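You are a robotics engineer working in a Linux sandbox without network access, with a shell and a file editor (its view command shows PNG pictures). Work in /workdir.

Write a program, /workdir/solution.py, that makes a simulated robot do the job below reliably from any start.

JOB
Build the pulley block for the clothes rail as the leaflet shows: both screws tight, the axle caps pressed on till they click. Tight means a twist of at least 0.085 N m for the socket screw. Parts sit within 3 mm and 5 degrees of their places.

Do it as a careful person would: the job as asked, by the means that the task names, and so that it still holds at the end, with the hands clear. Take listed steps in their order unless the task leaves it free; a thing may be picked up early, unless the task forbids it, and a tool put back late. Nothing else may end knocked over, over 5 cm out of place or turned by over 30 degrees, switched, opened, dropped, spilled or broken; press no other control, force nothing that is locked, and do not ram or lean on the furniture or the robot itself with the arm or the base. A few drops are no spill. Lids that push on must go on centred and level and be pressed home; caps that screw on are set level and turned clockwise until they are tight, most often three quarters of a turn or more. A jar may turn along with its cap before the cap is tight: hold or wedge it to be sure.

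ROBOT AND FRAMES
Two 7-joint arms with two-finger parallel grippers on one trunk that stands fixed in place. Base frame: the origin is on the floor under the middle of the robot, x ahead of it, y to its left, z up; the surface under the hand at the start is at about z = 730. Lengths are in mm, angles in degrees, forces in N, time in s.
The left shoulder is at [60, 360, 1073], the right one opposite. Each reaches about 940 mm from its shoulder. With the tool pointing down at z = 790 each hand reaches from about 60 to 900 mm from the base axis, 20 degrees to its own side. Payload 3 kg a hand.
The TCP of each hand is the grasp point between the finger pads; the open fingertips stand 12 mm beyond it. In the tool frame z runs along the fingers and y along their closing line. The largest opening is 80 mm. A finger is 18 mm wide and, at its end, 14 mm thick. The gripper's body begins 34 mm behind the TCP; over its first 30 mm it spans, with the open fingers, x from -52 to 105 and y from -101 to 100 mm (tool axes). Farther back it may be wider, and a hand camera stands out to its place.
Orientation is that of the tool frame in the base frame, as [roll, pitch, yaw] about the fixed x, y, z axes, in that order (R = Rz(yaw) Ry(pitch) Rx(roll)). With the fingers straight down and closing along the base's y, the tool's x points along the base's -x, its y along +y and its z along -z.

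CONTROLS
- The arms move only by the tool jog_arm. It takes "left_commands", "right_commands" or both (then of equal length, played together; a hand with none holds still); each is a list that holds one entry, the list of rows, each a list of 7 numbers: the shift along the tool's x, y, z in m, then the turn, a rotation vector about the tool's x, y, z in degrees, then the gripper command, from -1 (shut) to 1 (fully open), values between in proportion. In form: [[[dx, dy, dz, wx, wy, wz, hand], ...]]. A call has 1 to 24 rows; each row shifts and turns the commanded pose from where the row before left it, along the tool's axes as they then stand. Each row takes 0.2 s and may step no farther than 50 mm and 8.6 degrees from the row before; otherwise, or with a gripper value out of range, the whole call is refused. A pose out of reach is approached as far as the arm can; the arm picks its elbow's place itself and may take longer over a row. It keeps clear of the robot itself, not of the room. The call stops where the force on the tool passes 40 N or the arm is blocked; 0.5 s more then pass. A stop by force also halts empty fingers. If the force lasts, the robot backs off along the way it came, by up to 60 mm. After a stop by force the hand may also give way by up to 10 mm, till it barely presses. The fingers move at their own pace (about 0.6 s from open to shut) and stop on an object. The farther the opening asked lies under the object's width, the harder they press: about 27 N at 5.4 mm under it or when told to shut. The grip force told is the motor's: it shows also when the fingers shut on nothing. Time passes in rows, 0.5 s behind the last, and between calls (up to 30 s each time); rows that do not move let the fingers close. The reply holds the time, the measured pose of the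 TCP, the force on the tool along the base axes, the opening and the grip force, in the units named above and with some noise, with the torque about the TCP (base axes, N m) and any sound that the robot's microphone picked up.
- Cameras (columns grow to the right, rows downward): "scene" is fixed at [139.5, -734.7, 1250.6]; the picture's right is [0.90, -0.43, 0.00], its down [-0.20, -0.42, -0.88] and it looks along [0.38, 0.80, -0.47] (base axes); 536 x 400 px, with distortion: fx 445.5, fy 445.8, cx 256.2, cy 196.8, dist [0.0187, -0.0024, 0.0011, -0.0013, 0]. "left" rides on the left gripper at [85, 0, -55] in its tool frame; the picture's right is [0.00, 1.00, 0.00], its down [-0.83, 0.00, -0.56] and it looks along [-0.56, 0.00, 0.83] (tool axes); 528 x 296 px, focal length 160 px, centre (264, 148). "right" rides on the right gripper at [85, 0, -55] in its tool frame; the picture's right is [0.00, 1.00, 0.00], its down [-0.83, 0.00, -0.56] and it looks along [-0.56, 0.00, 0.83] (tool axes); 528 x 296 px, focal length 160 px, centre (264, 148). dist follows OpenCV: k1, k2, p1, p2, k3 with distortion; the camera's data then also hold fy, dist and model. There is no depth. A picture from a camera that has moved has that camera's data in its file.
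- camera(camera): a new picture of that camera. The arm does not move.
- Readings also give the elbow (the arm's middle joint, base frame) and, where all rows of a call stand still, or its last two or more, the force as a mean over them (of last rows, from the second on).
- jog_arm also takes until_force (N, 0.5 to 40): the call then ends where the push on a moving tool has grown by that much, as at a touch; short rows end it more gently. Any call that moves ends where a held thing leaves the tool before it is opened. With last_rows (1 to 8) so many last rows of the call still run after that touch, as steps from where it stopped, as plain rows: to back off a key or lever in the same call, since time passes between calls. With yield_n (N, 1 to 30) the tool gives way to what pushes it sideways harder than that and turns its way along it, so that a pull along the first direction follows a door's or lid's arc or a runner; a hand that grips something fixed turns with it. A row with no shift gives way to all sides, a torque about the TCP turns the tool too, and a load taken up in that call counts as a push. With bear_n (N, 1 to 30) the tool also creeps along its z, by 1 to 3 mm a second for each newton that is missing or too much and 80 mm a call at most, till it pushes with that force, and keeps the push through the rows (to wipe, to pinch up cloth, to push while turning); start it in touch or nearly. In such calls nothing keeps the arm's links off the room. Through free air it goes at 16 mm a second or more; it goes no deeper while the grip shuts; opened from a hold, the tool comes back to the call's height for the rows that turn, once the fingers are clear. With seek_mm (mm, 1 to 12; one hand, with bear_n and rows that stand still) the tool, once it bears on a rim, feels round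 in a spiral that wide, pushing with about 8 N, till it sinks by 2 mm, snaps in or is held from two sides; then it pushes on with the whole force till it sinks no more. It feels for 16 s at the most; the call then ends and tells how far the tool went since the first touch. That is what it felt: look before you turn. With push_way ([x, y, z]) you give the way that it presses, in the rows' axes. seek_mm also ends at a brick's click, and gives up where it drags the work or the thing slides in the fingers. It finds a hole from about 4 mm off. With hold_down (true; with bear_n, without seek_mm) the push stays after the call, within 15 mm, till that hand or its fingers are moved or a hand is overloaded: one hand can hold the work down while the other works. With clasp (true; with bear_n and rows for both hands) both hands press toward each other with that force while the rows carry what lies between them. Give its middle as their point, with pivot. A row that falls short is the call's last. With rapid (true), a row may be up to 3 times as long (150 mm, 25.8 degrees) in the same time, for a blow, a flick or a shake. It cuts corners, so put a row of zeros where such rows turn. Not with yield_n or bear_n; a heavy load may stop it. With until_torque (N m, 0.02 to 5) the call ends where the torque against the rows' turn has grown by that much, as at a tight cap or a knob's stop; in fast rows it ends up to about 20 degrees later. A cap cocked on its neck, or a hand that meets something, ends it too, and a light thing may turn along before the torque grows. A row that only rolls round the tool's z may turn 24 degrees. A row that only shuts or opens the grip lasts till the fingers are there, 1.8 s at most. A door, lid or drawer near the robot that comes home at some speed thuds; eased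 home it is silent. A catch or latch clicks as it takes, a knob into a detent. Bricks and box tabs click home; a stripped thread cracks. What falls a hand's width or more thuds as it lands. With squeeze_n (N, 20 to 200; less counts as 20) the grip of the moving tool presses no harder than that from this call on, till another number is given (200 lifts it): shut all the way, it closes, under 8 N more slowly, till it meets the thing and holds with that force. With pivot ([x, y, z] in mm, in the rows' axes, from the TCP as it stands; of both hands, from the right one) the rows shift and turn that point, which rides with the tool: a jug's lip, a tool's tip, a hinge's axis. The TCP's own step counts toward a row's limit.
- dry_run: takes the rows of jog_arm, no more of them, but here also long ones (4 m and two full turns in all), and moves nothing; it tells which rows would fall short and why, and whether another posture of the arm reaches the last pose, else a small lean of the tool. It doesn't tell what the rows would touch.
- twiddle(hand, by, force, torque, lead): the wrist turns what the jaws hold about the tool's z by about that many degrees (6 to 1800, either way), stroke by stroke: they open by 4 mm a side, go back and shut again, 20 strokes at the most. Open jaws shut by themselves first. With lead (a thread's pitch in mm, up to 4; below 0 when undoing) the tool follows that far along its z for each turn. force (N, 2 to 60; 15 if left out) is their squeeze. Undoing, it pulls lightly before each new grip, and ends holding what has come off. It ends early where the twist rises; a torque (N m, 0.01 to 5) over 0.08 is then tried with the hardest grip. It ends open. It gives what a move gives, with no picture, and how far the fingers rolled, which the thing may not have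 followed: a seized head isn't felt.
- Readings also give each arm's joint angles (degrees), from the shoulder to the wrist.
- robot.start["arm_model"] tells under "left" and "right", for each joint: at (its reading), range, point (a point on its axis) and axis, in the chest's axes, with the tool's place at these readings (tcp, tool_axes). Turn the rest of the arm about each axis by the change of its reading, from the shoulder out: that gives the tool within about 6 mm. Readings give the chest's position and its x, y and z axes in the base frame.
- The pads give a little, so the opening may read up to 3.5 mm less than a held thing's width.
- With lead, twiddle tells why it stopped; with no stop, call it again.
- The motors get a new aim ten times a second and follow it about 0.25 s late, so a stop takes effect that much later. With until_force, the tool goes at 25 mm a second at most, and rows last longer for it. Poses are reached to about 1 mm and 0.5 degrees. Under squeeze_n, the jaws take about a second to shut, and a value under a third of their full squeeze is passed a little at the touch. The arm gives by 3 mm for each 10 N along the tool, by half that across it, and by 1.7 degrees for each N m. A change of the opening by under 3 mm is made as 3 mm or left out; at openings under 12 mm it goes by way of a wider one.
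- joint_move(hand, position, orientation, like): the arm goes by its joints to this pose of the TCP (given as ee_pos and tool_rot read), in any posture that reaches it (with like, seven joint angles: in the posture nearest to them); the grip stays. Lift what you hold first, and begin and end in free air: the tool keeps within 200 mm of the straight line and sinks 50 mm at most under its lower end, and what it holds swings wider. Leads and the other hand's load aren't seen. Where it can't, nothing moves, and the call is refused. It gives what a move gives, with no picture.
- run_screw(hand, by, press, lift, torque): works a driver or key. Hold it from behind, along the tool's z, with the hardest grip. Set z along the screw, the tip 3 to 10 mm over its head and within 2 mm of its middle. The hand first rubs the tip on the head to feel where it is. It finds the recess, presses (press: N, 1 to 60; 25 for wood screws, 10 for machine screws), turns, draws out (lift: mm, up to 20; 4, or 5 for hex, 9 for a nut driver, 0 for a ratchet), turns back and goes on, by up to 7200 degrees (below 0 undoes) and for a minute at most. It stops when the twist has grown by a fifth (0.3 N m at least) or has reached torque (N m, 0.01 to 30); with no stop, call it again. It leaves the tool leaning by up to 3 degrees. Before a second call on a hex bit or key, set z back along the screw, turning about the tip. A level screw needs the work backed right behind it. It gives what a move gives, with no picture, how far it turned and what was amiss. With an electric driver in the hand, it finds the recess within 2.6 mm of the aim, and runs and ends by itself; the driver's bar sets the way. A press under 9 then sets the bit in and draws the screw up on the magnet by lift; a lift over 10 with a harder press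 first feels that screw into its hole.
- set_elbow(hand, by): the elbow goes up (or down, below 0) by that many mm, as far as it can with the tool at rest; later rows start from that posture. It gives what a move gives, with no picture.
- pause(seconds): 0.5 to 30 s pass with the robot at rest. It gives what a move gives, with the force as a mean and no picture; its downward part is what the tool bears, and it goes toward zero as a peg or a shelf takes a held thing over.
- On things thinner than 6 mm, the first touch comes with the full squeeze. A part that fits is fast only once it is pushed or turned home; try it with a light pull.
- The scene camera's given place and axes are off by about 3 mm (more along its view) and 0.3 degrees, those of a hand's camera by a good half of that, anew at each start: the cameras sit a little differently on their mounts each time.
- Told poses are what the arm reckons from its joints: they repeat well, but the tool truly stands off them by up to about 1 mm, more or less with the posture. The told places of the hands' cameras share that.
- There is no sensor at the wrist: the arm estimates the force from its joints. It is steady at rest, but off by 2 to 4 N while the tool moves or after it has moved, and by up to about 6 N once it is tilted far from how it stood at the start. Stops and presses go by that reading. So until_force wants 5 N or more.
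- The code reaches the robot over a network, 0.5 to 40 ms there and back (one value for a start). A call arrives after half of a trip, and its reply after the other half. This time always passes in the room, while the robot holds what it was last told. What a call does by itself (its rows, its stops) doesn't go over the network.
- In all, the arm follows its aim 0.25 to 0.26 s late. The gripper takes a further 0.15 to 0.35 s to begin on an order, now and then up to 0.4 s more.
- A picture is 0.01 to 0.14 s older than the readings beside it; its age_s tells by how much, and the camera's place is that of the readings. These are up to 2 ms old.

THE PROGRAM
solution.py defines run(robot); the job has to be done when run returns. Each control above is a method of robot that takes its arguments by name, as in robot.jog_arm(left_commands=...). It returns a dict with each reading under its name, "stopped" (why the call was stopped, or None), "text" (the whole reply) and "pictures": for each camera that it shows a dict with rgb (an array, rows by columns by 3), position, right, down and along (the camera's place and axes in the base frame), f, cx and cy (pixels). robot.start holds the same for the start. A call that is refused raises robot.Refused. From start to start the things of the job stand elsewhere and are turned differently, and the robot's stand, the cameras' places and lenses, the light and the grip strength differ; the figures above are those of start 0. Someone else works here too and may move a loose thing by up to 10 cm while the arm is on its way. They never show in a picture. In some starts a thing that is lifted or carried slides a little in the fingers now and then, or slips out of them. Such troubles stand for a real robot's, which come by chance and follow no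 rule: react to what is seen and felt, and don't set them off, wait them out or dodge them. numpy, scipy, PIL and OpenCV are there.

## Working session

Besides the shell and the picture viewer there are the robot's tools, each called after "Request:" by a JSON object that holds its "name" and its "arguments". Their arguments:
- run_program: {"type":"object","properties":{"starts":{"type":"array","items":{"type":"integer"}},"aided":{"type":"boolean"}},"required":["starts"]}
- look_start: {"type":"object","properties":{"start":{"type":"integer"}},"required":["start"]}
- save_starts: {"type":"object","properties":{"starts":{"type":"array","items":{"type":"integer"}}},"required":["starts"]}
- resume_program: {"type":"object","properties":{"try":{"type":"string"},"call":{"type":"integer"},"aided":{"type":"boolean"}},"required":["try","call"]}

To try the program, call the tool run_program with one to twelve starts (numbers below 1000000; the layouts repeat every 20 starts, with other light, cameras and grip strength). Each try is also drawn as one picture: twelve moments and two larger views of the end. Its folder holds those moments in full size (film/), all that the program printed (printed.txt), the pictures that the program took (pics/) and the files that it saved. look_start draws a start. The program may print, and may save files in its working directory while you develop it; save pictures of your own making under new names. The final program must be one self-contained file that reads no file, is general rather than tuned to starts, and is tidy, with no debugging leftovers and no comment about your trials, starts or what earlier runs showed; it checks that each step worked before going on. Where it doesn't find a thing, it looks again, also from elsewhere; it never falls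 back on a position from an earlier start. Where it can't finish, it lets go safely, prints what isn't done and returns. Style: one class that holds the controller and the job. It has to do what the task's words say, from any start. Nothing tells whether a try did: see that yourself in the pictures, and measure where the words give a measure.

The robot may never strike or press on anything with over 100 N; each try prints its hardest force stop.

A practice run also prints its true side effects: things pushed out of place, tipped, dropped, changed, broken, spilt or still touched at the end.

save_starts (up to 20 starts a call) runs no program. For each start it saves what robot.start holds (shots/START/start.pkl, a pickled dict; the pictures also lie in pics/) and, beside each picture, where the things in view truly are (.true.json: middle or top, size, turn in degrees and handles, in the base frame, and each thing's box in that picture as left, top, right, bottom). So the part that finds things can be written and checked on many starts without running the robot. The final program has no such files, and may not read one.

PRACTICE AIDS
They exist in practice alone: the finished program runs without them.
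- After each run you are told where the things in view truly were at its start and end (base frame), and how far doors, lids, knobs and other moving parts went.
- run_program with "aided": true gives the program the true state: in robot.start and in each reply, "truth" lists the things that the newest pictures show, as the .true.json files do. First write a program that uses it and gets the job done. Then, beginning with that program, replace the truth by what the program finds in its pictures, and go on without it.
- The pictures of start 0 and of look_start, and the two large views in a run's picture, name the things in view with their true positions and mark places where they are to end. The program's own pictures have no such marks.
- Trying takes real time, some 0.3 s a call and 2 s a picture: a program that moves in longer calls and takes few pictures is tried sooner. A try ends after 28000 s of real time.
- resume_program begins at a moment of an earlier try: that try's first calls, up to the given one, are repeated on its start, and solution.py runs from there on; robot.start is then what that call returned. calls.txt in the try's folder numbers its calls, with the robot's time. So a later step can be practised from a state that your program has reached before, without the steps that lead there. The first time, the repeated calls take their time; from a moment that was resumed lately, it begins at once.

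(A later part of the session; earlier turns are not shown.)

```bash
cd /workdir; cat dev/p1.py
```

```text
"""Builds the pulley block for the clothes rail. Lengths are in mm and angles in degrees."""
import itertools
from types import SimpleNamespace as Record

import cv2
import numpy as np
from scipy.ndimage import distance_transform_edt, maximum_filter1d
from scipy.spatial.distance import cdist
from scipy.spatial.transform import Rotation


TABLE, BOARD = 730, 742


def pose(position=(0, 0, 0), yaw=0, pitch=0, roll=0):
    matrix = np.eye(4)
    matrix[:3, :3] = Rotation.from_euler('xyz', [roll, pitch, yaw], degrees=True).as_matrix()
    matrix[:3, 3] = position
    return matrix


def carry(matrix, points):
    return np.asarray(points, float) @ matrix[:3, :3].T + matrix[:3, 3]


def nudged(matrix, change):
    """Shift a pose (mm) and turn it about its own origin (degrees), in the outer frame's axes."""
    result = matrix.copy()
    result[:3, :3] = Rotation.from_rotvec(change[3:6], degrees=True).as_matrix() @ matrix[:3, :3]
    result[:3, 3] += change[:3]
    return result


def offset(start, end):
    """The change by which one pose is nudged into another."""
    turn = Rotation.from_matrix(end[:3, :3] @ start[:3, :3].T).as_rotvec(degrees=True)
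    return np.r_[end[:3, 3] - start[:3, 3], turn]


def slab(x, y, z, radius=0):
    """An upright prism with rounded corners, given by its spans."""
    return (np.mean(x), np.mean(y), np.ptp(x) / 2, np.ptp(y) / 2, radius, *z)


def disc(radius, z, x=0, y=0):
    return (x, y, radius, radius, radius, *z)


def prism_distance(prisms, points, longer=0):
    x, y, half_x, half_y, radius, low, high = prisms.T
    dx = np.abs(points[..., 0, None] - x) - half_x + radius
    dy = np.abs(points[..., 1, None] - y) - half_y + radius
    side = np.hypot(np.maximum(dx, 0), np.maximum(dy, 0)) + np.minimum(np.maximum(dx, dy), 0) - radius
    end = np.maximum(low - points[..., 2, None], points[..., 2, None] - high) - longer
    return (np.hypot(np.maximum(side, 0), np.maximum(end, 0)) + np.minimum(np.maximum(side, end), 0)).min(-1)


def distance(body, points):
    """Signed distance of points, in the body's own frame, from its surface."""
    outside = prism_distance(body.solids, points)
    if len(body.holes):
        return np.maximum(outside, -prism_distance(body.holes, points, longer=0.5))
    return outside


def outline(prism, spacing):
    """Points round a prism's foot and the directions of its rim there."""
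    x, y, half_x, half_y, radius, low, _ = prism
    angles = np.radians([np.linspace(a, a + 90, 13) for a in (0, 90, 180, 270)])
    corners = np.array([[1, 1], [-1, 1], [-1, -1], [1, -1]]) * [half_x - radius, half_y - radius]
    path = (corners[:, None] + radius * np.stack([np.cos(angles), np.sin(angles)], -1)).reshape(-1, 2)
    path = np.vstack([path, path[:1]]) + [x, y]
    length = np.r_[0, np.cumsum(np.linalg.norm(np.diff(path, axis=0), axis=1))]
    count = max(12, int(length[-1] / spacing))
    marks = (np.arange(count) + 0.5) * length[-1] / count
    behind, ahead = (np.stack([np.interp(marks + d, length, path[:, 0]), np.interp(marks + d, length, path[:, 1]),
                               np.full(count, low)], -1) for d in (-0.2, 0.2))
    return (behind + ahead) / 2, (ahead - behind) * length[-1] / count / 0.4


def shape(solids, holes=(), spacing=1.5, **facts):
    """A body of upright prisms with prisms cut out of it, and points along all their rims."""
    body = Record(solids=np.array(solids, float), holes=np.array(holes, float).reshape(-1, 7), spacing=spacing, **facts)
    body.outlines = [(prism, *outline(prism, spacing)) for prism in [*body.solids, *body.holes]]
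    body.rims = np.vstack([points + [0, 0, lift] for prism, points, _ in body.outlines for lift in (0, prism[6] - prism[5])])
    body.steps = np.vstack([steps for _, _, steps in body.outlines for _ in range(2)])
    on_surface = np.abs(distance(body, body.rims)) < 0.2
    body.rims, body.steps = body.rims[on_surface], body.steps[on_surface]
    body.radius = np.linalg.norm(body.rims, axis=1).max()
    return body


def visible_edges(body, to_camera):
    """The rims and upright contours of a body that a camera can see: points and steps along them."""
    eye = np.linalg.inv(to_camera)[:3, 3]
    points, steps = [body.rims], [body.steps]
    for x, y, half_x, half_y, radius, low, high in body.solids:
        corners = np.array([[1, 1], [-1, 1], [-1, -1], [1, -1]]) * [half_x - radius, half_y - radius] + [x, y]
        if radius:
            rays = eye[:2] - corners
            gaps = np.maximum(np.linalg.norm(rays, axis=1), radius)
            angles = np.arctan2(rays[:, 1], rays[:, 0]) + np.outer([1, -1], np.arccos(radius / gaps))
            corners = np.unique((corners + radius * np.stack([np.cos(angles), np.sin(angles)], -1)).reshape(-1, 2), axis=0)
        count = max(1, round((high - low) / body.spacing))
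        heights = low + (np.arange(count) + 0.5) * (high - low) / count
        lines = np.array([[*corner, z] for corner in corners for z in heights])
        lines = lines[np.abs(distance(body, lines)) < 0.05]
        points.append(lines)
        steps.append(np.tile([0, 0, (high - low) / count], (len(lines), 1)))
    points, steps = np.vstack(points), np.vstack(steps)
    rays = eye - points
    rays /= np.linalg.norm(rays, axis=1, keepdims=True)
    marks = np.r_[0.6, np.arange(1.5, min(2 * body.radius, 45), 1.5)]
    seen = distance(body, points[:, None] + rays[:, None] * marks[:, None]).min(1) > -0.1
    return points[seen], steps[seen]


def pixels(view, points):
    """Where points in the camera's frame lie in the picture."""
    return points[..., :2] / np.maximum(points[..., 2:], 1) * view.focal + view.centre


def sample(image, spots):
    flat = spots.reshape(-1, spots.shape[-2], 2).astype(np.float32)
    values = cv2.remap(image, flat, None, cv2.INTER_LINEAR, borderMode=cv2.BORDER_CONSTANT)
    return values.reshape(spots.shape[:-1] + image.shape[2:])


def heights_at(terrain, points):
    rows = np.clip(np.rint(points[..., 0]).astype(int), 0, terrain.shape[0] - 1)
    columns = np.clip(np.rint(points[..., 1]).astype(int) + terrain.shape[1] // 2, 0, terrain.shape[1] - 1)
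    return terrain[rows, columns]


def prism_corners(prism):
    foot = outline(prism, 3)[0]
    return np.vstack([foot, foot + [0, 0, prism[6] - prism[5]]])


def stamp(terrain, body, place):
    """Raise the terrain, a map of heights with a cell for each square millimetre, to cover a body."""
    for prism in body.solids:
        points = carry(place, prism_corners(prism))
        cells = np.rint(points[:, 1::-1] + [terrain.shape[1] // 2, 0]).astype(np.int32)
        low, high = np.clip([cells.min(0), cells.max(0) + 1], [[0], [1]], np.array(terrain.shape[::-1]) - [[1], [0]])
        patch = terrain[low[1]:high[1], low[0]:high[0]]
        cover = cv2.fillConvexPoly(np.zeros_like(patch), cv2.convexHull((cells - low).astype(np.int32)), points[:, 2].max())
        np.maximum(patch, cover, out=patch)


def hide(mask, view, points):
    """Blank the part of a picture that some points in the base frame enclose."""
    spots = pixels(view, carry(np.linalg.inv(view.camera), points))
    cv2.fillConvexPoly(mask, cv2.convexHull(np.clip(np.rint(spots), -4000, 4000).astype(np.int32)), 0)


def hide_body(mask, view, body, place, margin):
    for prism in body.solids:
        hide(mask, view, carry(place, prism_corners(prism + margin * np.array([0, 0, 1, 1, 1, -1, 1]))))


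def drawn_edges(view, body, to_camera, terrain=None):
    """Visible edge points of a body with their pixels, normals and weights in the picture."""
    points, steps = visible_edges(body, to_camera)
    spots = pixels(view, carry(to_camera, points))
    along = pixels(view, carry(to_camera, points + steps)) - spots
    lengths = np.linalg.norm(along, axis=1) + 1e-6
    normals = along[:, ::-1] * [1, -1] / lengths[:, None]
    overlap = np.exp(-0.5 * cdist(spots, spots, 'sqeuclidean') / 1.2 ** 2) * (normals @ normals.T) ** 2 @ lengths
    weights = lengths / np.maximum(1, overlap / 3)
    if terrain is not None:
        world = carry(view.camera @ to_camera, points)
        rays = world[:, None] + (view.camera[:3, 3] - world)[:, None] * np.linspace(0.005, 0.6, 50)[:, None]
        weights = weights * (heights_at(terrain, rays) < rays[..., 2] + 2).all(1)
    return Record(points=points, spots=spots, normals=normals, weights=weights)


def ramp(values, low, high):
    return np.clip((values - low) / (high - low), 0, 1)


def colour_maps(view, board_colour):
    """How much each pixel looks like each of the parts' materials, judged against the board."""
    logs = np.log(view.image + 6) - board_colour
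    red, blue = logs[..., 0] - logs[..., 1], logs[..., 2] - logs[..., 1]
    window = int(np.clip(75 * view.focal / (view.camera[2, 3] - TABLE), 20, 100)) * 2 + 1
    around = np.log(cv2.medianBlur(view.image.astype(np.uint8), window) + 6.0) - board_colour
    bright = logs[..., 1] - around[..., 1]
    neutral = ramp(np.abs(red - blue), 0.4, 0.2) * ramp(np.abs(red + blue - 0.1), 0.3, 0.2)
    unlike = np.linalg.norm(logs - around - bright[..., None], axis=2)
    maps = {'red': ramp(red + blue, 0.25, 0.45) * ramp(red, 0.3, 0.5),
            'blue': ramp(blue, 0.14, 0.28),
            'yellow': np.maximum(ramp(red + blue, -0.05, -0.25), ramp(bright, 0.5, 0.8) * ramp(red + blue, 0.06, 0)),
            'white': ramp(bright, 0.15, 0.4) * neutral,
            'black': ramp(bright, -0.15, -0.45) * neutral,
            'steel': np.maximum(ramp(np.abs(bright), 0.1, 0.3), ramp(unlike, 0.05, 0.12)) * neutral,
            'wood': ramp(bright, 0.1, 0.3) * ramp(red - blue, 0.15, 0.25)}
    return {name: values.astype(np.float32) for name, values in maps.items()}


def edge_support(views, body, place, shifts=np.zeros((1, 3)), reach=1.0, terrain=None):
    """For each shift of a body, the share of its edges in view that the pictures show, and their length."""
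    shown, length = np.zeros(len(shifts)), np.zeros(len(shifts))
    for view in views:
        to_view = np.linalg.inv(view.camera)
        edges = drawn_edges(view, body, to_view @ place, terrain)
        spots = pixels(view, carry(to_view, carry(place, edges.points) + shifts[:, None]))
        sides = spots + reach * edges.normals, spots - reach * edges.normals
        first, second = (sample(view.image, side) for side in sides)
        contrast = (((first - second) / (first + second + 20)) ** 2).sum(-1)
        support = contrast / (contrast + 0.12 ** 2 * reach)
        if view.colours:
            support *= 0.5 + 0.5 * np.maximum(*(sample(view.colours[body.colour], side) for side in sides))
        weights = edges.weights * (sample(view.clear, spots) > 0.99)
        shown += (support * weights).sum(1)
        length += weights.sum(1)
    return shown / (length + 10), length


def fit_edges(pairs, relative, spread, widths=(2.0, 1.0, 0.7), terrain=None):
    """Find the parameters under which the bodies' edges lie on the pictures' edges.

    pairs: (view, body); relative(parameters): each body's pose in its camera; spread: how far
    each parameter may be off; widths: the search range of each round, in pixels.
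    """
    spread = np.asarray(spread, float)
    free = np.flatnonzero(spread)
    found = np.zeros(len(spread))
    for width in widths:
        offsets = np.arange(-3 * width - 1, 3 * width + 1.01, 0.25)
        moved = [relative(found + 0.01 * spread[k] * np.eye(len(spread))[k]) for k in free]
        slopes, profiles, weights = [], [], []
        for index, ((view, body), to_camera) in enumerate(zip(pairs, relative(found))):
            edges = drawn_edges(view, body, to_camera, terrain)
            slopes.append(np.stack([((pixels(view, carry(poses[index], edges.points)) - edges.spots) * edges.normals).sum(1)
                                    for poses in moved], 1) * 100)
            colours = sample(view.image, edges.spots[:, None] + edges.normals[:, None] * offsets[:, None])
            rises = (colours[:, 4:] - colours[:, :-4]) / (colours.mean(1, keepdims=True) + 10)
            profiles.append(np.linalg.norm(rises, axis=2))
            weights.append(edges.weights * (sample(view.clear, edges.spots) > 0.99))
        slopes, profiles, weights = np.vstack(slopes), np.vstack(profiles), np.concatenate(weights)
        offsets, before = offsets[2:-2], found[free] / spread[free]
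        change = np.zeros(len(free))
        for _ in range(12):
            near = np.exp(-0.5 * ((offsets - (slopes @ change)[:, None]) / width) ** 2)
            votes = (profiles / 0.12) ** 4 * near + 1e-9
            targets = votes @ offsets / votes.sum(1)
            strength = (profiles * near).max(1)
            trust = weights * strength ** 2 / (strength ** 2 + 0.15 ** 2)
            trust = trust / (1 + ((targets - slopes @ change) / width) ** 2) / width ** 2 * 0.2
            change = np.linalg.solve((slopes.T * trust) @ slopes + np.eye(len(free)), slopes.T @ (trust * targets) - before)
        found[free] += change * spread[free]
    return found


def lean_of(place):
    """The angle between a pose's z axis and the vertical."""
    return np.degrees(np.arccos(np.clip(place[2, 2], -1, 1)))


def grid(span, step):
    marks = np.arange(-(span // step), span // step + 1) * step
    return np.array([(x, y, 0.0) for x in marks for y in marks])


def settle_on_edges(views, body, place, spread, terrain):
    """Refine a pose; gives it with the share and the length of its edges that the pictures show."""
    spread = [*spread[:5], 0 if body.round and lean_of(place) % 180 < 1 else spread[5]]
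    change = fit_edges([(view, body) for view in views],
                       lambda change: [np.linalg.inv(view.camera) @ nudged(place, change) for view in views],
                       spread, terrain=terrain)
    place = nudged(place, change)
    share, length = edge_support(views, body, place, terrain=terrain)
    return Record(body=body, place=place, middle=carry(place, body.middle), share=share[0],
                  merit=(share[0] - 0.3) * length[0] ** 0.5, seat=None, level=not spread[3])


def confirm(views, body, place, terrain, span=3):
    """Find a body within a few millimetres of a pose that it is expected to have."""
    shifts = grid(span, 1)
    best = shifts[np.argmax(edge_support(views, body, place, shifts, terrain=terrain)[0])]
    return settle_on_edges(views, body, nudged(place, [*best, 0, 0, 0]), [2, 2, 0.5, 0, 0, 3], terrain)


def recognise(views, body, near, terrain, span):
    """Find how a body rests near a point: standing, lying, upside down or leaning on something."""
    ground = cv2.erode(terrain, np.ones((5, 5)))
    uneven = np.ptp(heights_at(terrain, near + grid(body.radius + 3, 3))) > 3
    step = np.mean([np.linalg.norm(view.camera[:3, 3] - near) / view.focal for view in views]) * 1.5
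    shifts, guesses = grid(span, step), []
    for stable, attitude in [(True, a) for a in body.rests] + [(False, a) for a in body.leans if uneven]:
        rims, places = carry(attitude, body.rims), near - carry(attitude, body.middle) + shifts
        places[:, 2] = (heights_at(ground, rims[::2] + places[:, None]) - rims[::2, 2]).max(1)
        place = nudged(attitude, [*np.median(places, 0), 0, 0, 0])
        share, length = edge_support(views, body, place, places - place[:3, 3], reach=1.8)
        merits = (share - 0.3) * length ** 0.5
        guesses.append((merits.max(), stable, nudged(attitude, [*places[np.argmax(merits)], 0, 0, 0])))
    guesses.sort(key=lambda guess: -guess[0])
    fits = [settle_on_edges(views, body, place, [3, 3, 0.5, 0, 0, 8], terrain)
            for _, _, place in [guess for guess in guesses if guess[1]][:4]]
    for _, _, place in [guess for guess in guesses if not guess[1]][:4]:
        fit = settle_on_edges(views, body, place, [3, 3, 3, 8, 8, 8], terrain)
        fit.merit *= 0.92
        if min(abs(lean_of(fit.place) - lean_of(rest)) for rest in body.rests) > 8:
            fits.append(fit)
    fits.sort(key=lambda fit: -fit.merit)
    fits[0].rivals = fits[1:]  # DEV
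    return fits[0]


def fit_held(view, body, tool, hold):
    """How a thing sits in the fingers, from a picture: it may have slid down between the pads and tilted."""
    pads, slides = tool @ pose((0, 0, 5)), np.r_[0, np.arange(2.5, 12.5, 0.5)]
    shares, lengths = edge_support([view], body, tool @ hold, np.outer(slides, [0, 0, -1]))
    slide = slides[np.argmax(shares * (lengths + 10) / (lengths[0] + 10) + 0.05 * (slides == 0))]
    guess = np.linalg.inv(pads) @ raised(tool @ hold, -slide)
    change = fit_edges([(view, body)], lambda change: [np.linalg.inv(view.camera) @ pads @ nudged(np.eye(4), change) @ guess],
                       [0.7, 0.7, 0.5, 2, 2, 0] if slide else [0.7, 0.7, 0, 0, 0, 0], (2, 1.4, 1, 0.7))
    return np.linalg.inv(tool) @ pads @ nudged(np.eye(4), change) @ guess


def fit_tip(view, body, tool, hold, slack):
    """How a thin rod sits in the fingers, from where a picture shows its tip.

    The rod is told by being unlike its background, as its highlight would pass for an edge. A swing
    toward or away from the camera is harder to see than one across, and counts only beyond a slack.
    """
    logs = np.log(view.image + 6) - np.log(cv2.medianBlur(np.uint8(view.image), 15) + 6.0)
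    bright = logs.mean(2)
    unlike = np.float32(np.tanh(np.hypot(np.linalg.norm(logs - bright[..., None], axis=2) / 0.12, bright / 0.5)))
    to_camera, (radius, end) = np.linalg.inv(view.camera) @ tool, body.tip
    pivot, tip = carry(hold, [(0, 0, body.grip), (0, 0, end)])
    ways = np.array([np.cross(hold[:3, 2], [0, 1, 0]), [0, 1, 0]])
    swings = np.mgrid[-9:10:0.2, -4:4:0.2].reshape(2, -1).T
    around = np.mgrid[-6:6.1:0.5, -6:6.1:0.5].reshape(2, -1).T
    outside = np.hypot(around[:, 0], 1.3 * np.minimum(around[:, 1], 0)) - radius * view.focal / carry(to_camera, tip)[2]
    pattern = -outside * np.exp(-0.5 * (outside / 1.2) ** 2) * np.where(around[:, 1] > 0, 0.4, 1)
    pattern /= np.where(pattern > 0, pattern[pattern > 0].sum(), -pattern[pattern < 0].sum())
    likeness = sample(unlike, pixels(view, carry(to_camera, tip + swings @ ways))[:, None] + around) @ pattern
    swing = swings[np.argmax(likeness - 0.001 * (swings ** 2).sum(1))]
    fit_tip.last = swing, likeness.max()  # DEV
    turn = np.cross(tip - pivot, swing * (np.abs(swing) > [slack, 0.7]) @ ways) / np.sum((tip - pivot) ** 2)
    return nudged(pose(pivot), [0, 0, 0, *np.degrees(turn)]) @ pose(-pivot) @ hold


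def favour_news(view, earlier):
    """Play down the colours in a picture wherever an earlier one from the same place showed the same."""
    now, before = (np.log(image + 6) for image in (view.image, earlier.image))
    window = np.ones((3, 3))
    now -= cv2.medianBlur(np.uint8(np.clip(128 + 100 * (now - before), 0, 255)), 31) / np.float32(100) - 1.28
    change = np.maximum(now - cv2.dilate(before, window), cv2.erode(before, window) - now).max(2)
    news = cv2.dilate(ramp(change, 0.06, 0.15), window)
    view.colours = {name: colour * (0.25 + 0.75 * news) for name, colour in view.colours.items()}


def colour_peaks(views, body, area, known, count):
    """The cells of an area (rows by columns of base points, 3 mm apart) most like a body in colour."""
    total, seen = np.zeros(area.shape[:2], np.float32), np.zeros(area.shape[:2], np.float32)
    for view in views:
        colour = view.colours[body.colour].copy()
        for other in known:
            if other.body.colour == body.colour:
                hide_body(colour, view, other.body, other.place, 2.5)
        spots = pixels(view, carry(np.linalg.inv(view.camera), area))
        weight = sample(view.clear, spots) / (((area - view.camera[:3, 3]) ** 2).sum(-1) / 300 ** 2)
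        total += sample(colour, spots) * weight
        seen += weight
    likeness = total / (seen + 0.05) * (area[..., 2] < 800)
    size = min(body.radius, 25) / 3
    likeness = cv2.GaussianBlur(likeness, (0, 0), 0.55 * size) - 0.5 * cv2.GaussianBlur(likeness, (0, 0), 1.5 * size)
    peaks = []
    while len(peaks) < count and likeness.max() > 0.06:
        peaks.append(area[np.unravel_index(np.argmax(likeness), likeness.shape)])
        likeness[np.linalg.norm(area - peaks[-1], axis=2) < 1.3 * body.radius] = 0
    return peaks


def best_views(views, point):
    """The pictures in the order of how well they show a point."""
    def drawback(view):
        spot = pixels(view, carry(np.linalg.inv(view.camera), [point]))
        return np.linalg.norm(view.camera[:3, 3] - point) + 1000 * (sample(view.clear, spot)[0] < 0.9)
    return sorted(views, key=drawback)


def hand_view(shot, tool, width, mount, board_colour):
    """A hand camera's picture with the camera's pose and a mask of what the fingers leave clear."""
    told = pose(shot['position'])
    told[:3, :3] = Rotation.from_matrix(np.stack([shot['right'], shot['down'], shot['along']], 1)).as_matrix()
    view = Record(image=cv2.GaussianBlur(np.float32(shot['rgb']), (0, 0), 0.6), focal=shot['f'],
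                  centre=np.array([shot['cx'], shot['cy']]) - 0.5, tool=tool, told=told, camera=told @ mount, colours=None)
    view.clear = np.zeros(view.image.shape[:2], np.float32)
    view.clear[2:-16, 2:-2] = 1
    for side in 1, -1:
        finger = [[x, side * (width / 2 + y), z] for x in (-11, 11) for y, z in ((-1, 13), (17, 13), (-1, -36), (30, -36))]
        hide(view.clear, view, carry(tool, finger))
    if board_colour is not None:
        view.colours = colour_maps(view, board_colour)
    return view


def colour_of(views, points):
    """The median hue that the pictures show at some points, as logarithms against green."""
    logs = []
    for view in views:
        spots = pixels(view, carry(np.linalg.inv(view.camera), points))
        logs.append(np.log(sample(view.image, spots) + 6)[sample(view.clear, spots) > 0.99])
    logs = np.vstack(logs)
    return np.median(logs - logs[:, 1:2], 0)
```

```bash
cd /workdir; cat dev/p_shapes.py dev/p_hand.py dev/p_bench.py; cat dev/devlog.py dev/x_drill.py dev/rp.py dev/build.py
```

```text
def attitudes(leans, step=20, turn=360):
    return [pose(yaw=yaw, pitch=lean) for lean in leans for yaw in (range(0, turn, step) if lean % 180 else [0])]


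def part(name, colour, solids, holes, **facts):
    """A thing that the robot handles.

    rests and leans: how it may lie on level and on uneven ground; grip: the height on its axis at which
    it is held; width: what the fingers span there; spins: the yaws of the hand on it; turns: the yaws in
    which it fits; stands: whether it keeps upright by itself; two_ended: whether either end may be up;
    tip: the radius and the height of a thin end; clear: the share of its edges that a good picture shows;
    play: how far from its seat it may seem to be.
    """
    usual = dict(middle=(0, 0, 0), round=True, spins=range(0, 360, 15), turns=range(0, 360, 15), stands=True, two_ended=False, tip=None,
                 clear=0.42, play=2.5)
    return shape(solids, holes, name=name, colour=colour, **{**usual, **facts})


def sheave(name, colour, radius):
    return part(name, colour, [disc(radius, (5.7, 7.5)), disc(radius, (-7.5, -5.7)), disc(radius - 6, (-5.7, 5.7))],
                [disc(8.2, (-7.5, 7.5))], rests=attitudes([0]) + attitudes([90], 15, 180), leans=attitudes([15, 30, 48], 30),
                grip=1.5, width=2 * radius, two_ended=True)


PLATE = slab((-26, 26), (-87, 91), (-6, 6), 14)
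AXLE_HOLES = [disc(5.2, (-6, 6), y=25), disc(5.2, (-6, 6), y=-25)]
LOWER_CHEEK = part('lower cheek', 'black', [PLATE],
                   AXLE_HOLES + [disc(3, (-6, 2), y=71), disc(3, (-6, 2), y=-65), disc(10.5, (2, 6), y=-65),
                                 slab((-15.3, 15.3), (55.3, 87.5), (2, 6))], spacing=2, round=False)
UPPER_CHEEK = part('upper cheek', 'wood', [PLATE], AXLE_HOLES + [disc(3.3, (-6, 6), y=71), disc(3.3, (-6, 6), y=-65)],
                   rests=[pose(yaw=yaw) for yaw in range(-88, 89, 4)],
                   leans=[pose((0, 0, 0), yaw, *tilt) for yaw in range(-48, 49, 6) for size in (-30, -12, 12, 30) for tilt in ((size, 0), (0, size))],
                   spacing=2, round=False, grip=-2, width=52, spins=(90, 270), turns=[0])
AXLE = part('axle', 'steel', [disc(5, (-22, 22)), disc(4, (-23, 23))], [], rests=attitudes([90], 10, 180), leans=attitudes([40, 55, 72], 15),
            grip=10, width=10, stands=False, two_ended=True)
SCREW = part('socket screw', 'steel', [disc(3, (-23, 17)), disc(5, (17, 23))], [disc(2.6, (19, 23))],
             rests=attitudes([87], 10), leans=attitudes([40, 55, 70, 105, 120, 135], 15), grip=19.3, width=10, stands=False,
             tip=(3, -22), clear=0.33, play=4.5)
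BUSH = part('flanged bush', 'yellow', [disc(12, (-8.75, -6.75)), disc(8, (-6.75, 8.75))], [disc(5.2, (-8.75, 8.75))],
            rests=attitudes([0, 104, 180]), leans=attitudes([20, 40, 75, 140], 30), grip=2.25, width=16)
LARGE_SHEAVE = sheave('large sheave', 'white', 25)
SMALL_SHEAVE = sheave('small sheave', 'red', 20)
SPACER = part('spacer', 'blue', [disc(9.8, (-11, 11))], [disc(3.3, (-11, 11))], rests=attitudes([0]) + attitudes([90], 15, 180),
              leans=attitudes([25, 60], 30), grip=5, width=19.6, two_ended=True)
CAP = part('axle cap', 'black', [disc(9.3, (-6.5, 4.5)), disc(8, (4.5, 6.5))], [disc(5, (-6.5, 3))],
           rests=attitudes([0, 90, 180]), leans=attitudes([30, 60, 120, 150], 30), grip=2, width=18.6)
EYE = part('hanging eye', 'blue', [slab((-15, 15), (-15, 15), (-11, 11)), disc(15, (-3.5, 3.5), y=32.5)],
           [disc(3.3, (-11, 11)), disc(8, (-3.5, 3.5), y=32.5)],
           rests=[pose(yaw=yaw, pitch=pitch) for yaw in range(0, 360, 15) for pitch in (0, 90)],
           leans=[pose(yaw=yaw, roll=roll) for yaw in range(0, 360, 15) for roll in (-17, 20)],
           middle=(0, 11, 0), round=False, grip=6, width=30, spins=range(0, 360, 90), turns=[0])
DRIVER = part('hex screwdriver', 'yellow', [disc(13.2, (-26.5, 35)), disc(10.8, (35, 40)), disc(2.2, (-98, -26.5))], [],
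              rests=attitudes([86], 10), leans=attitudes([60, 72, 100, 112], 10), grip=10, width=27, spins=np.arange(22.5, 360, 45),
              stands=False, tip=(2.4, -96.3), play=4.5)
DRIVER_TIP = (0, 0, -98)

# The bench's frame has its origin on the floor under the middle between the lower cheek's axle holes.
FIXTURES = Record(solids=np.array(
    [slab((-215, 155), (-289, 291), (TABLE, BOARD)),
     slab((-39, 39), (-45, 46), (BOARD, 748)), slab((-9, 9), (-96, 100), (BOARD, 748)), slab((82, 114), (-72, 75), (BOARD, 752)),
     slab((-95, -10), (153, 179), (BOARD, 762)), slab((-45, 35), (-177, -151), (BOARD, 762)), slab((50, 80), (-269, -239), (BOARD, 790))]
    + [slab((178 + (z - TABLE) / 2, 330), (-340, 340), (z, z + 5)) for z in range(TABLE, 995, 5)]))
CHEEKS = [(LOWER_CHEEK, (0, 0, 748)), (UPPER_CHEEK, (98, 0, 758))]
RACKED = [(AXLE, (-25, 166, 769)), (AXLE, (-80, 166, 769)), (SCREW, (-30, -164, 769)), (SCREW, (20, -164, 769)), (DRIVER, (65, -254, 844))]
LOOSE = [EYE, LARGE_SHEAVE, SMALL_SHEAVE, SPACER, BUSH, BUSH, CAP, CAP]
STACK = [(AXLE, (0, 25, 769)), (AXLE, (0, -25, 769)), (BUSH, (0, 25, 762.75)), (BUSH, (0, -25, 762.75)),
         (LARGE_SHEAVE, (0, 25, 763.5)), (SMALL_SHEAVE, (0, -25, 763.5)), (EYE, (0, 71, 761)), (SPACER, (0, -65, 761))]
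COVER_SEAT = (0, 0, 778)
SCREW_SEATS = [(0, 71, 772.5), (0, -65, 772.5)]
CAP_SEATS = [(0, 25, 792), (0, -25, 792)]
TIGHT_HEAD = 790
SIDES = {'left': 1, 'right': -1}
DOWN = np.diag([-1.0, 1, -1, 1])
CAMERA_IN_HAND = (85, 0, -55)
FINGERTIP = 12


def tool_pose(position, yaw=0, pitch=0, roll=0):
    """The pose of a hand. Without turns it points down with its camera toward the robot; pitch raises the camera."""
    return pose(position, yaw, pitch, roll) @ DOWN


def raised(place, height):
    return nudged(place, [0, 0, height, 0, 0, 0])


def hop(count):
    """A small step aside for a repeated try; the steps fill a growing disc."""
    return 0.65 * count ** 0.5 * np.array([np.cos(2.4 * count), np.sin(2.4 * count), 0, 0, 0, 0])


def reach_to(hand, point):
    return np.hypot(point[0] - 60, point[1] - 360 * SIDES[hand])


def easy_yaw(hand, point):
    """The yaw at a point that leaves the wrist in the middle of its range."""
    return np.degrees(np.arctan2(point[1] - 360 * SIDES[hand], point[0] - 60)) - 45 * SIDES[hand]


def tool_angles(hand, tool):
    """Yaw, pitch and roll of a hand, the yaw counted on through the wrist's range."""
    axes = tool @ DOWN
    yaw, pitch, roll = np.degrees(np.arctan2([axes[1, 0], -axes[2, 0], axes[2, 1]], [axes[0, 0], np.hypot(*axes[:2, 0]), axes[2, 2]]))
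    easy = easy_yaw(hand, tool[:3, 3])
    return np.array([easy + (yaw - easy + 180) % 360 - 180, pitch, roll])


def box_points(x, y, z, spacing):
    axes = [np.linspace(low, high, int(np.ceil((high - low) / spacing)) + 1) for low, high in (x, y, z)]
    points = np.stack(np.meshgrid(*axes), -1).reshape(-1, 3)
    return points[((points == points.min(0)) | (points == points.max(0))).any(1)]


GRIPPER = np.vstack([box_points((-25, 25), (-104, 104), (-110, -32), 9), box_points((-54, -20), (-27, 27), (-82, -42), 8),
                     box_points((20, 108), (-20, 20), (-102, -46), 8), box_points((-36, 36), (-94, 94), (-152, -106), 12),
                     *(outline(disc(radius, (z, z)), 12)[0] for radius, z in
                       [(48, -98), (48, -125), (48, -150), (48, -175), (110, -190), (110, -230), (110, -270)])])


def hand_points(shut, opened):
    """Points all over a hand whose fingers travel between two openings."""
    finger = np.vstack([box_points((-9, 9), (shut / 2, opened / 2 + 14), (-10, 12), 4),
                        box_points((-11, 11), (shut / 2, opened / 2 + 26), (-34, -10), 6)])
    return np.vstack([GRIPPER, finger, finger * [1, -1, 1]])


def clearance(terrain, points, place):
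    """How far the points of something at a pose are above the terrain."""
    points = carry(place, points)
    return (points[:, 2] - heights_at(terrain, points)).min()


def widened(terrain, margin):
    return cv2.dilate(terrain, np.ones((2 * margin + 1, 2 * margin + 1)))


def room_on(free):
    """For each cell of a terrain, how far it is from the nearest one that is not free."""
    return distance_transform_edt(free[::4, ::4]).repeat(4, 0).repeat(4, 1) * 4
def match_bench(view):
    """The bench's frame, from the dark and the light cheek side by side in a picture; None if they are not in it."""
    xs, ys = np.meshgrid(np.arange(250, 900, 2.0), np.arange(-450, 450, 2.0), indexing='ij')
    area = np.stack([xs, ys, 0 * xs + 759], -1)
    spots = pixels(view, carry(np.linalg.inv(view.camera), area))
    plan, clear = np.log(sample(view.image.mean(2), spots) + 6), sample(view.clear, spots) > 0.99
    plan[~clear] = np.median(plan[clear])
    plan -= cv2.blur(plan, (41, 41))
    window, matches = grid(110, 2).reshape(111, 111, 3), []
    for yaw in range(-45, 46, 3):
        local = carry(pose(yaw=-yaw), window) + [49, 0, 0]
        masks = [np.float32(distance(body, local - [*home[:2], 0]) < 0) for body, home in CHEEKS]
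        dark, light = (cv2.filter2D(np.clip(plan, -0.3, 0.3), -1, mask / mask.sum()) for mask in masks)
        _, score, _, (column, row) = cv2.minMaxLoc(np.minimum(-dark, light))
        matches.append((score, pose([*area[row, column, :2], 0], yaw) @ pose((-49, 0, 0))))
    frame = max(matches, key=lambda match: match[0])[1]
    frame = nudged(frame, fit_edges([(view, body) for body, _ in CHEEKS],
                                    lambda change: [np.linalg.inv(view.camera) @ nudged(frame, change) @ pose(home) for _, home in CHEEKS],
                                    [5, 5, 0, 0, 0, 3], (3, 2, 1)))
    share = min(edge_support([view], body, frame @ pose(home))[0][0] for body, home in CHEEKS)
    match_bench.score = share  # DEV
    return frame if share > 0.48 else None


def fit_mount(views, frame):
    """How a camera is off its told pose, and the bench's frame, from pictures of the cheeks."""
    def poses(values):
        return [nudged(frame, [*values[6:8], 0, 0, 0, values[8]]) @ pose(CHEEKS[0][1]),
                nudged(frame, [*values[9:12], 0, 0, values[12]]) @ pose(CHEEKS[1][1])]

    def relative(values):
        return [np.linalg.inv(view.told @ nudged(np.eye(4), values[:6])) @ place for view in views for place in poses(values)]

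    values = fit_edges([(view, body) for view in views for body, _ in CHEEKS], relative,
                       [2, 2, 2, 0.2, 0.2, 0.2, 3, 3, 1, 3, 3, 0.1, 1], (3, 2, 1, 0.7, 0.7))
    return nudged(np.eye(4), values[:6]), raised(poses(values)[0], -CHEEKS[0][1][2])
import pickle as _pickle, time as _time, traceback as _tb


def _install_logging():
    L = open('log.txt', 'w', buffering=1)
    S = Record(n=0, truth={}, b=None, pics=[], crops=[], depth=0, t0=_time.process_time())
    np.set_printoptions(suppress=True, precision=1, linewidth=200)
    def log(*a): print('%4d %6.1f' % (S.n, S.b.reading['clock']), *a, file=L)
    def things(r):
        T = r.get('truth')
        return [] if T is None else T['things'] if isinstance(T, dict) else T
    def truth_of(name, p):
        c = [t for t in S.truth.values() if t['name'] == name]
        if not c: return ''
        t = min(c, key=lambda t: np.linalg.norm(np.array(t['centre']) - p))
        return 'truth-est %s tilt %d yaw %d' % (np.array(t['centre']) - p, t['tilt'], t['yaw'])
    def centre(body, place): return carry(place, {'hanging eye': (0, 16.25, 0), 'hex screwdriver': (0, 0, -29), 'upper cheek': (0, 2, 0), 'lower cheek': (0, 2, 0)}.get(body.name, (0, 0, 0)))
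    class Spy:
        def __init__(s, r): s.r = r; s.start = r.start; s.Refused = r.Refused
        def __getattr__(s, name):
            def call(**kw):
                S.n += 1
                if S.b.reading['clock'] > LIMIT: raise TimeoutError('dev limit')
                r = getattr(s.r, name)(**kw); b = S.b; h = b.hand
                if things(r): S.truth = dict(enumerate(things(r)))
                extra = ' | '.join(l for l in r['text'].split('\n') if not l.startswith(('left', 'right', 'chest', 'clock', 'truth')))
                if name == 'jog_arm':
                    b.reading = r; held = ''
                    if b.held: held = 'HELD ' + truth_of(b.held.thing.body.name, centre(b.held.thing.body, b.tool() @ b.held.hold))
                    log('  jog', h[0], len(kw[h + '_commands'][0]), {k: v for k, v in kw.items() if 'comm' not in k} or '', np.array(r[h + '_ee_pos']), tool_angles(h, b.tool()),
                        'F', r[h + '_contact_force'], 'Mz', r[h + '_moment'][2], 'w', r[h + '_width'], held, extra[:110])
                elif name == 'camera':
                    S.pics.append(dict(n=S.n, hand=h, tool=b.tool(), width=b.read('width'), mount=b.mount[h], colour=b.board_colour.get(h), truth=things(r),
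                                       shot={k: v for k, v in r['pictures'][h].items() if k != 'rgb'}, frame=b.frames.get(h),
                                       held=b.held and (b.held.thing.body.name, b.held.hold), things=[(t.body.name, t.place) for t in b.things]))
                    log('  pic', len(S.pics) - 1, h)
                else: log('  ' + name, {k: v for k, v in r.items() if k not in ('text', 'truth', 'pictures')}, r['text'][:300])
                return r
            return call
    def crop(views, fit, title):
        for view in views[-3:]:
            e = drawn_edges(view, fit.body, np.linalg.inv(view.camera) @ fit.place)
            if not len(e.spots): continue
            c = (e.spots.max(0) + e.spots.min(0)) / 2; k = min(4, 150 / (np.ptp(e.spots, axis=0).max() + 12))
            M = np.float32([[-k, 0, 80 + k * c[0]], [0, -k, 80 + k * c[1]]])
            im = (255 * np.clip(cv2.warpAffine(view.image, M, (160, 160), flags=cv2.INTER_CUBIC) / 255, 0, 1) ** 0.65).astype(np.uint8)
            for u in (e.spots @ M[:, :2].T + M[:, 2])[::2]:
                if 0 <= u[0] < 159 and 0 <= u[1] < 159: im[int(u[1] + .5), int(u[0] + .5)] = (255, 0, 255)
            cv2.putText(im, '%d %s %.2f' % (S.n, title, fit.share), (1, 11), 0, .38, (0, 255, 255), 1)
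            S.crops.append(im)
    def wrap_fit(name):
        f = globals()[name]
        def g(views, body, *a, **k):
            t = _time.process_time(); fit = f(views, body, *a, **k); p = centre(body, fit.place)
            log('   ', name, len(views), body.name, p, 'moved', (fit.place - a[0])[:3, 3] if name == 'confirm' else '', 'lean %.0f share %.2f merit %.1f' % (lean_of(fit.place), fit.share, fit.merit),
                [(round(lean_of(g.place)), round(float(g.merit), 1)) for g in getattr(fit, 'rivals', [])[:3]] or '', truth_of(body.name, p), '%.1fs' % (_time.process_time() - t))
            if fit.share > .3 or name == 'confirm': crop(views if name != 'confirm' or len(views) < 3 else [], fit, name[:3])
            return fit
        globals()[name] = g
    wrap_fit('confirm'); wrap_fit('recognise')
    def wrap(name, after=None):
        f = getattr(PulleyBuilder, name)
        def g(b, *a, **k):
            log(name.upper(), b.hand, *[getattr(x, 'name', None) or getattr(getattr(x, 'body', None), 'name', None) or (x if isinstance(x, (tuple, str)) else '') for x in a])
            try: r = f(b, *a, **k)
            except Exception as e:
                if not getattr(e, 'seen', 0): log('SNAG', repr(e)); e.seen = 1
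                raise
            if after: after(b, r, *a)
            return r
        setattr(PulleyBuilder, name, g)
    for name in ('fit', 'run_in', 'tighten', 'return_driver', 'press', 'find', 'insert', 'set_down', 'check_seated', 'spot_loose_parts', 'cover', 'search', 'drag'): wrap(name)
    def wrap_held():
        f = fit_held
        def g(view, body, tool, hold):
            H = f(view, body, tool, hold); P = tool @ H; tip = [0, 0, body.solids[:, 5].min()]; sh = edge_support([view], body, P)[0][0]
            log('    sight', body.name, 'tip', (carry(P, tip) - carry(tool @ hold, tip)), 'lean %.1f share %.2f' % (lean_of(P), sh), truth_of(body.name, centre(body, P)))
            crop([view], Record(body=body, place=P, share=sh), 'held'); return H
        globals()['fit_held'] = g
        f2 = fit_tip
        def g2(view, body, tool, hold, slack):
            H = f2(view, body, tool, hold, slack); P = tool @ H
            log('    tip', body.name, g2.last[0], '%.2f' % g2.last[1], 'slack', slack, 'lean %.1f' % lean_of(P), truth_of(body.name, centre(body, P)))
            crop([view], Record(body=body, place=P, share=g2.last[1]), 'tip'); return H
        globals()['fit_tip'] = g2
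    wrap_held()
    wrap('sight', lambda b, r, target, *a, **k: log('    host', offset(target, r)[[0, 1, 5]]))
    wrap('take', lambda b, r, thing, ways, views: log('  ways', len(ways), ways and ('cost %.0f' % ways[0].cost, tool_angles(b.hand, ways[0].tool), tool_angles(b.hand, ways[0].target @ np.linalg.inv(ways[0].hold)), 'lean %.0f' % lean_of(ways[0].target))))
    wrap('calibrate', lambda b, r: log('  mount', b.mount[b.hand][:3, 3], 'frame', b.frame()[:2, 3], '%.2f' % np.degrees(b.frame()[1, 0]), truth_of('lower cheek', carry(b.frame(), (0, 2, 748))), 'score', match_bench.score))
    def run(robot):
        b = S.b = PulleyBuilder(Spy(robot)); b.log = log; b.S = S
        try: MAIN(b)
        except Exception: log(_tb.format_exc()); print(_tb.format_exc()[-1200:])
        finally:
            log('END cpu %.0f' % (_time.process_time() - S.t0))
            _pickle.dump(S.pics, open('pics.pkl', 'wb'))
            for k in range(0, len(S.crops), 60):
                c = S.crops[k:k + 60]; c += [c[0] * 0] * (-len(c) % 10)
                cv2.imwrite('crops%d.jpg' % (k // 60), np.vstack([np.hstack(c[i:i + 10]) for i in range(0, len(c), 10)])[..., ::-1])
    globals()['run'] = run


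LIMIT = 1500
PulleyBuilder.ATTEMPTS = 4
def MAIN(b): b.build()


_install_logging()
LIMIT = 1300
DROPS = 2
POOL = ['axle', 'flanged bush', 'large sheave', 'small sheave', 'hanging eye', 'spacer', 'upper cheek', 'socket screw', 'hex screwdriver', 'axle cap', 'socket screw', 'axle']
def MAIN(b):
    rng = np.random.default_rng(int(b.robot.start['pictures']['scene']['rgb'].sum()))
    plan = list(rng.choice(POOL, DROPS, replace=False)); b.log('DRILL', plan); print('drill', *plan)
    jog = b.jog
    def drop(rows, **options):
        name = b.held and b.held.thing.body.name
        if name in plan and not options and len(rows) > 2 and np.abs(np.array(rows)[:, :2]).sum() > 40 and rng.random() < 0.8:
            plan.remove(name); k = int(rng.integers(0, min(len(rows), 21))); held = b.held
            b.log('DROP', name, k, len(rows))
            rows = [list(r) for r in rows[:k + 3]]
            for r in rows[k:]: r[6] = min(80, held.width + 16)
            b.held = None; jog(rows); jog([[0] * 6 + [min(80, held.width + 16)]]); 
            b.opening[b.hand] = min(80, held.width + 16)
            held.thing.near = carry(b.tool() @ held.hold, held.thing.body.middle)
            held.thing.near[2] = heights_at(b.terrain(), held.thing.near) + 8
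            raise RuntimeError(f'DRILL the {name} slipped')
        return jog(rows, **options)
    b.jog = drop
    b.build()
from core import *
import pickle, time
from PIL import Image
np.set_printoptions(suppress=True, precision=1, linewidth=200)
BODY={b.name:b for b in (LOWER_CHEEK,UPPER_CHEEK,AXLE,SCREW,BUSH,LARGE_SHEAVE,SMALL_SHEAVE,SPACER,CAP,EYE,DRIVER)}
def pics(run):
    import glob,os
    fs=sorted((f for f in glob.glob(f'/workdir/runs/{run}/pics/*.png') if not os.path.basename(f).startswith('000_')),key=lambda f:(int(os.path.basename(f).split('_')[0]),f))
    L=pickle.load(open(f'/workdir/runs/{run}/pics.pkl','rb'))
    if len(fs)!=len(L): print('pics mismatch',run,len(fs),len(L))
    return {p['n']:{**p,'run':run,'file':f} for p,f in zip(L,fs)}
def view(p,mount=None,colour=None):
    import glob
    shot={k:np.array(v) if isinstance(v,list) else v for k,v in p['shot'].items()}
    shot['rgb']=np.array(Image.open(p['file']).convert('RGB'))
    v=hand_view(shot,p['tool'],p['width'],p['mount'] if mount is None else mount,p['colour'] if colour is None else colour); v.rgb=shot['rgb']; v.tool=p['tool']; return v
def terrain(p,without=None):
    t=np.full((1100,1400),TABLE,np.float32); stamp(t,FIXTURES,p['frame'])
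    for n,pl in p['things']:
        if pl is not None and not (without is not None and np.linalg.norm(pl[:3,3]-without[1][:3,3])<4 and n==without[0]): stamp(t,BODY[n],pl)
    return t
def overlay(V,items,k=3,gamma=.7):
    im=cv2.resize(V.rgb,None,fx=k,fy=k,interpolation=cv2.INTER_CUBIC); im=(255*(im/255.)**gamma).astype(np.uint8)
    for body,T in items:
        e=drawn_edges(V,body,np.linalg.inv(V.camera)@T)
        for u in (e.spots+.5)*k-.5:
            if 0<=u[0]<im.shape[1] and 0<=u[1]<im.shape[0]: cv2.circle(im,tuple(np.round(u*16).astype(int)),10,(255,0,255),-1,cv2.LINE_AA,4)
    return im[::-1,::-1].copy()
def crop(V,items,c,k,h,w):
    im=overlay(V,items,k); u=pixels(V,carry(np.linalg.inv(V.camera),[c]))[0]; x,y=(528-u[0])*k,(296-u[1])*k
    return cv2.warpAffine(im,np.float32([[1,0,w/2-x],[0,1,h/2-y]]),(w,h))
"""build.py [final | extra.py]"""
import sys, os
os.chdir(os.path.dirname(os.path.abspath(__file__)))
text = '\n\n\n'.join(open(f).read().strip('\n') for f in ('p1.py', 'p_shapes.py', 'p_hand.py', 'p_bench.py', 'p2.py')) + '\n'
open('core.py', 'w').write(text)
if sys.argv[1:] == ['final']:
    text = ''.join(l for l in text.splitlines(True) if not l.rstrip().endswith('# DEV'))
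else:
    text += '\n\n' + open('devlog.py').read() + ''.join('\n\n' + open(f).read() for f in sys.argv[1:])
compile(text, 'solution.py', 'exec')
open('../solution.py', 'w').write(text)
print(len(text.splitlines()), 'lines')
```

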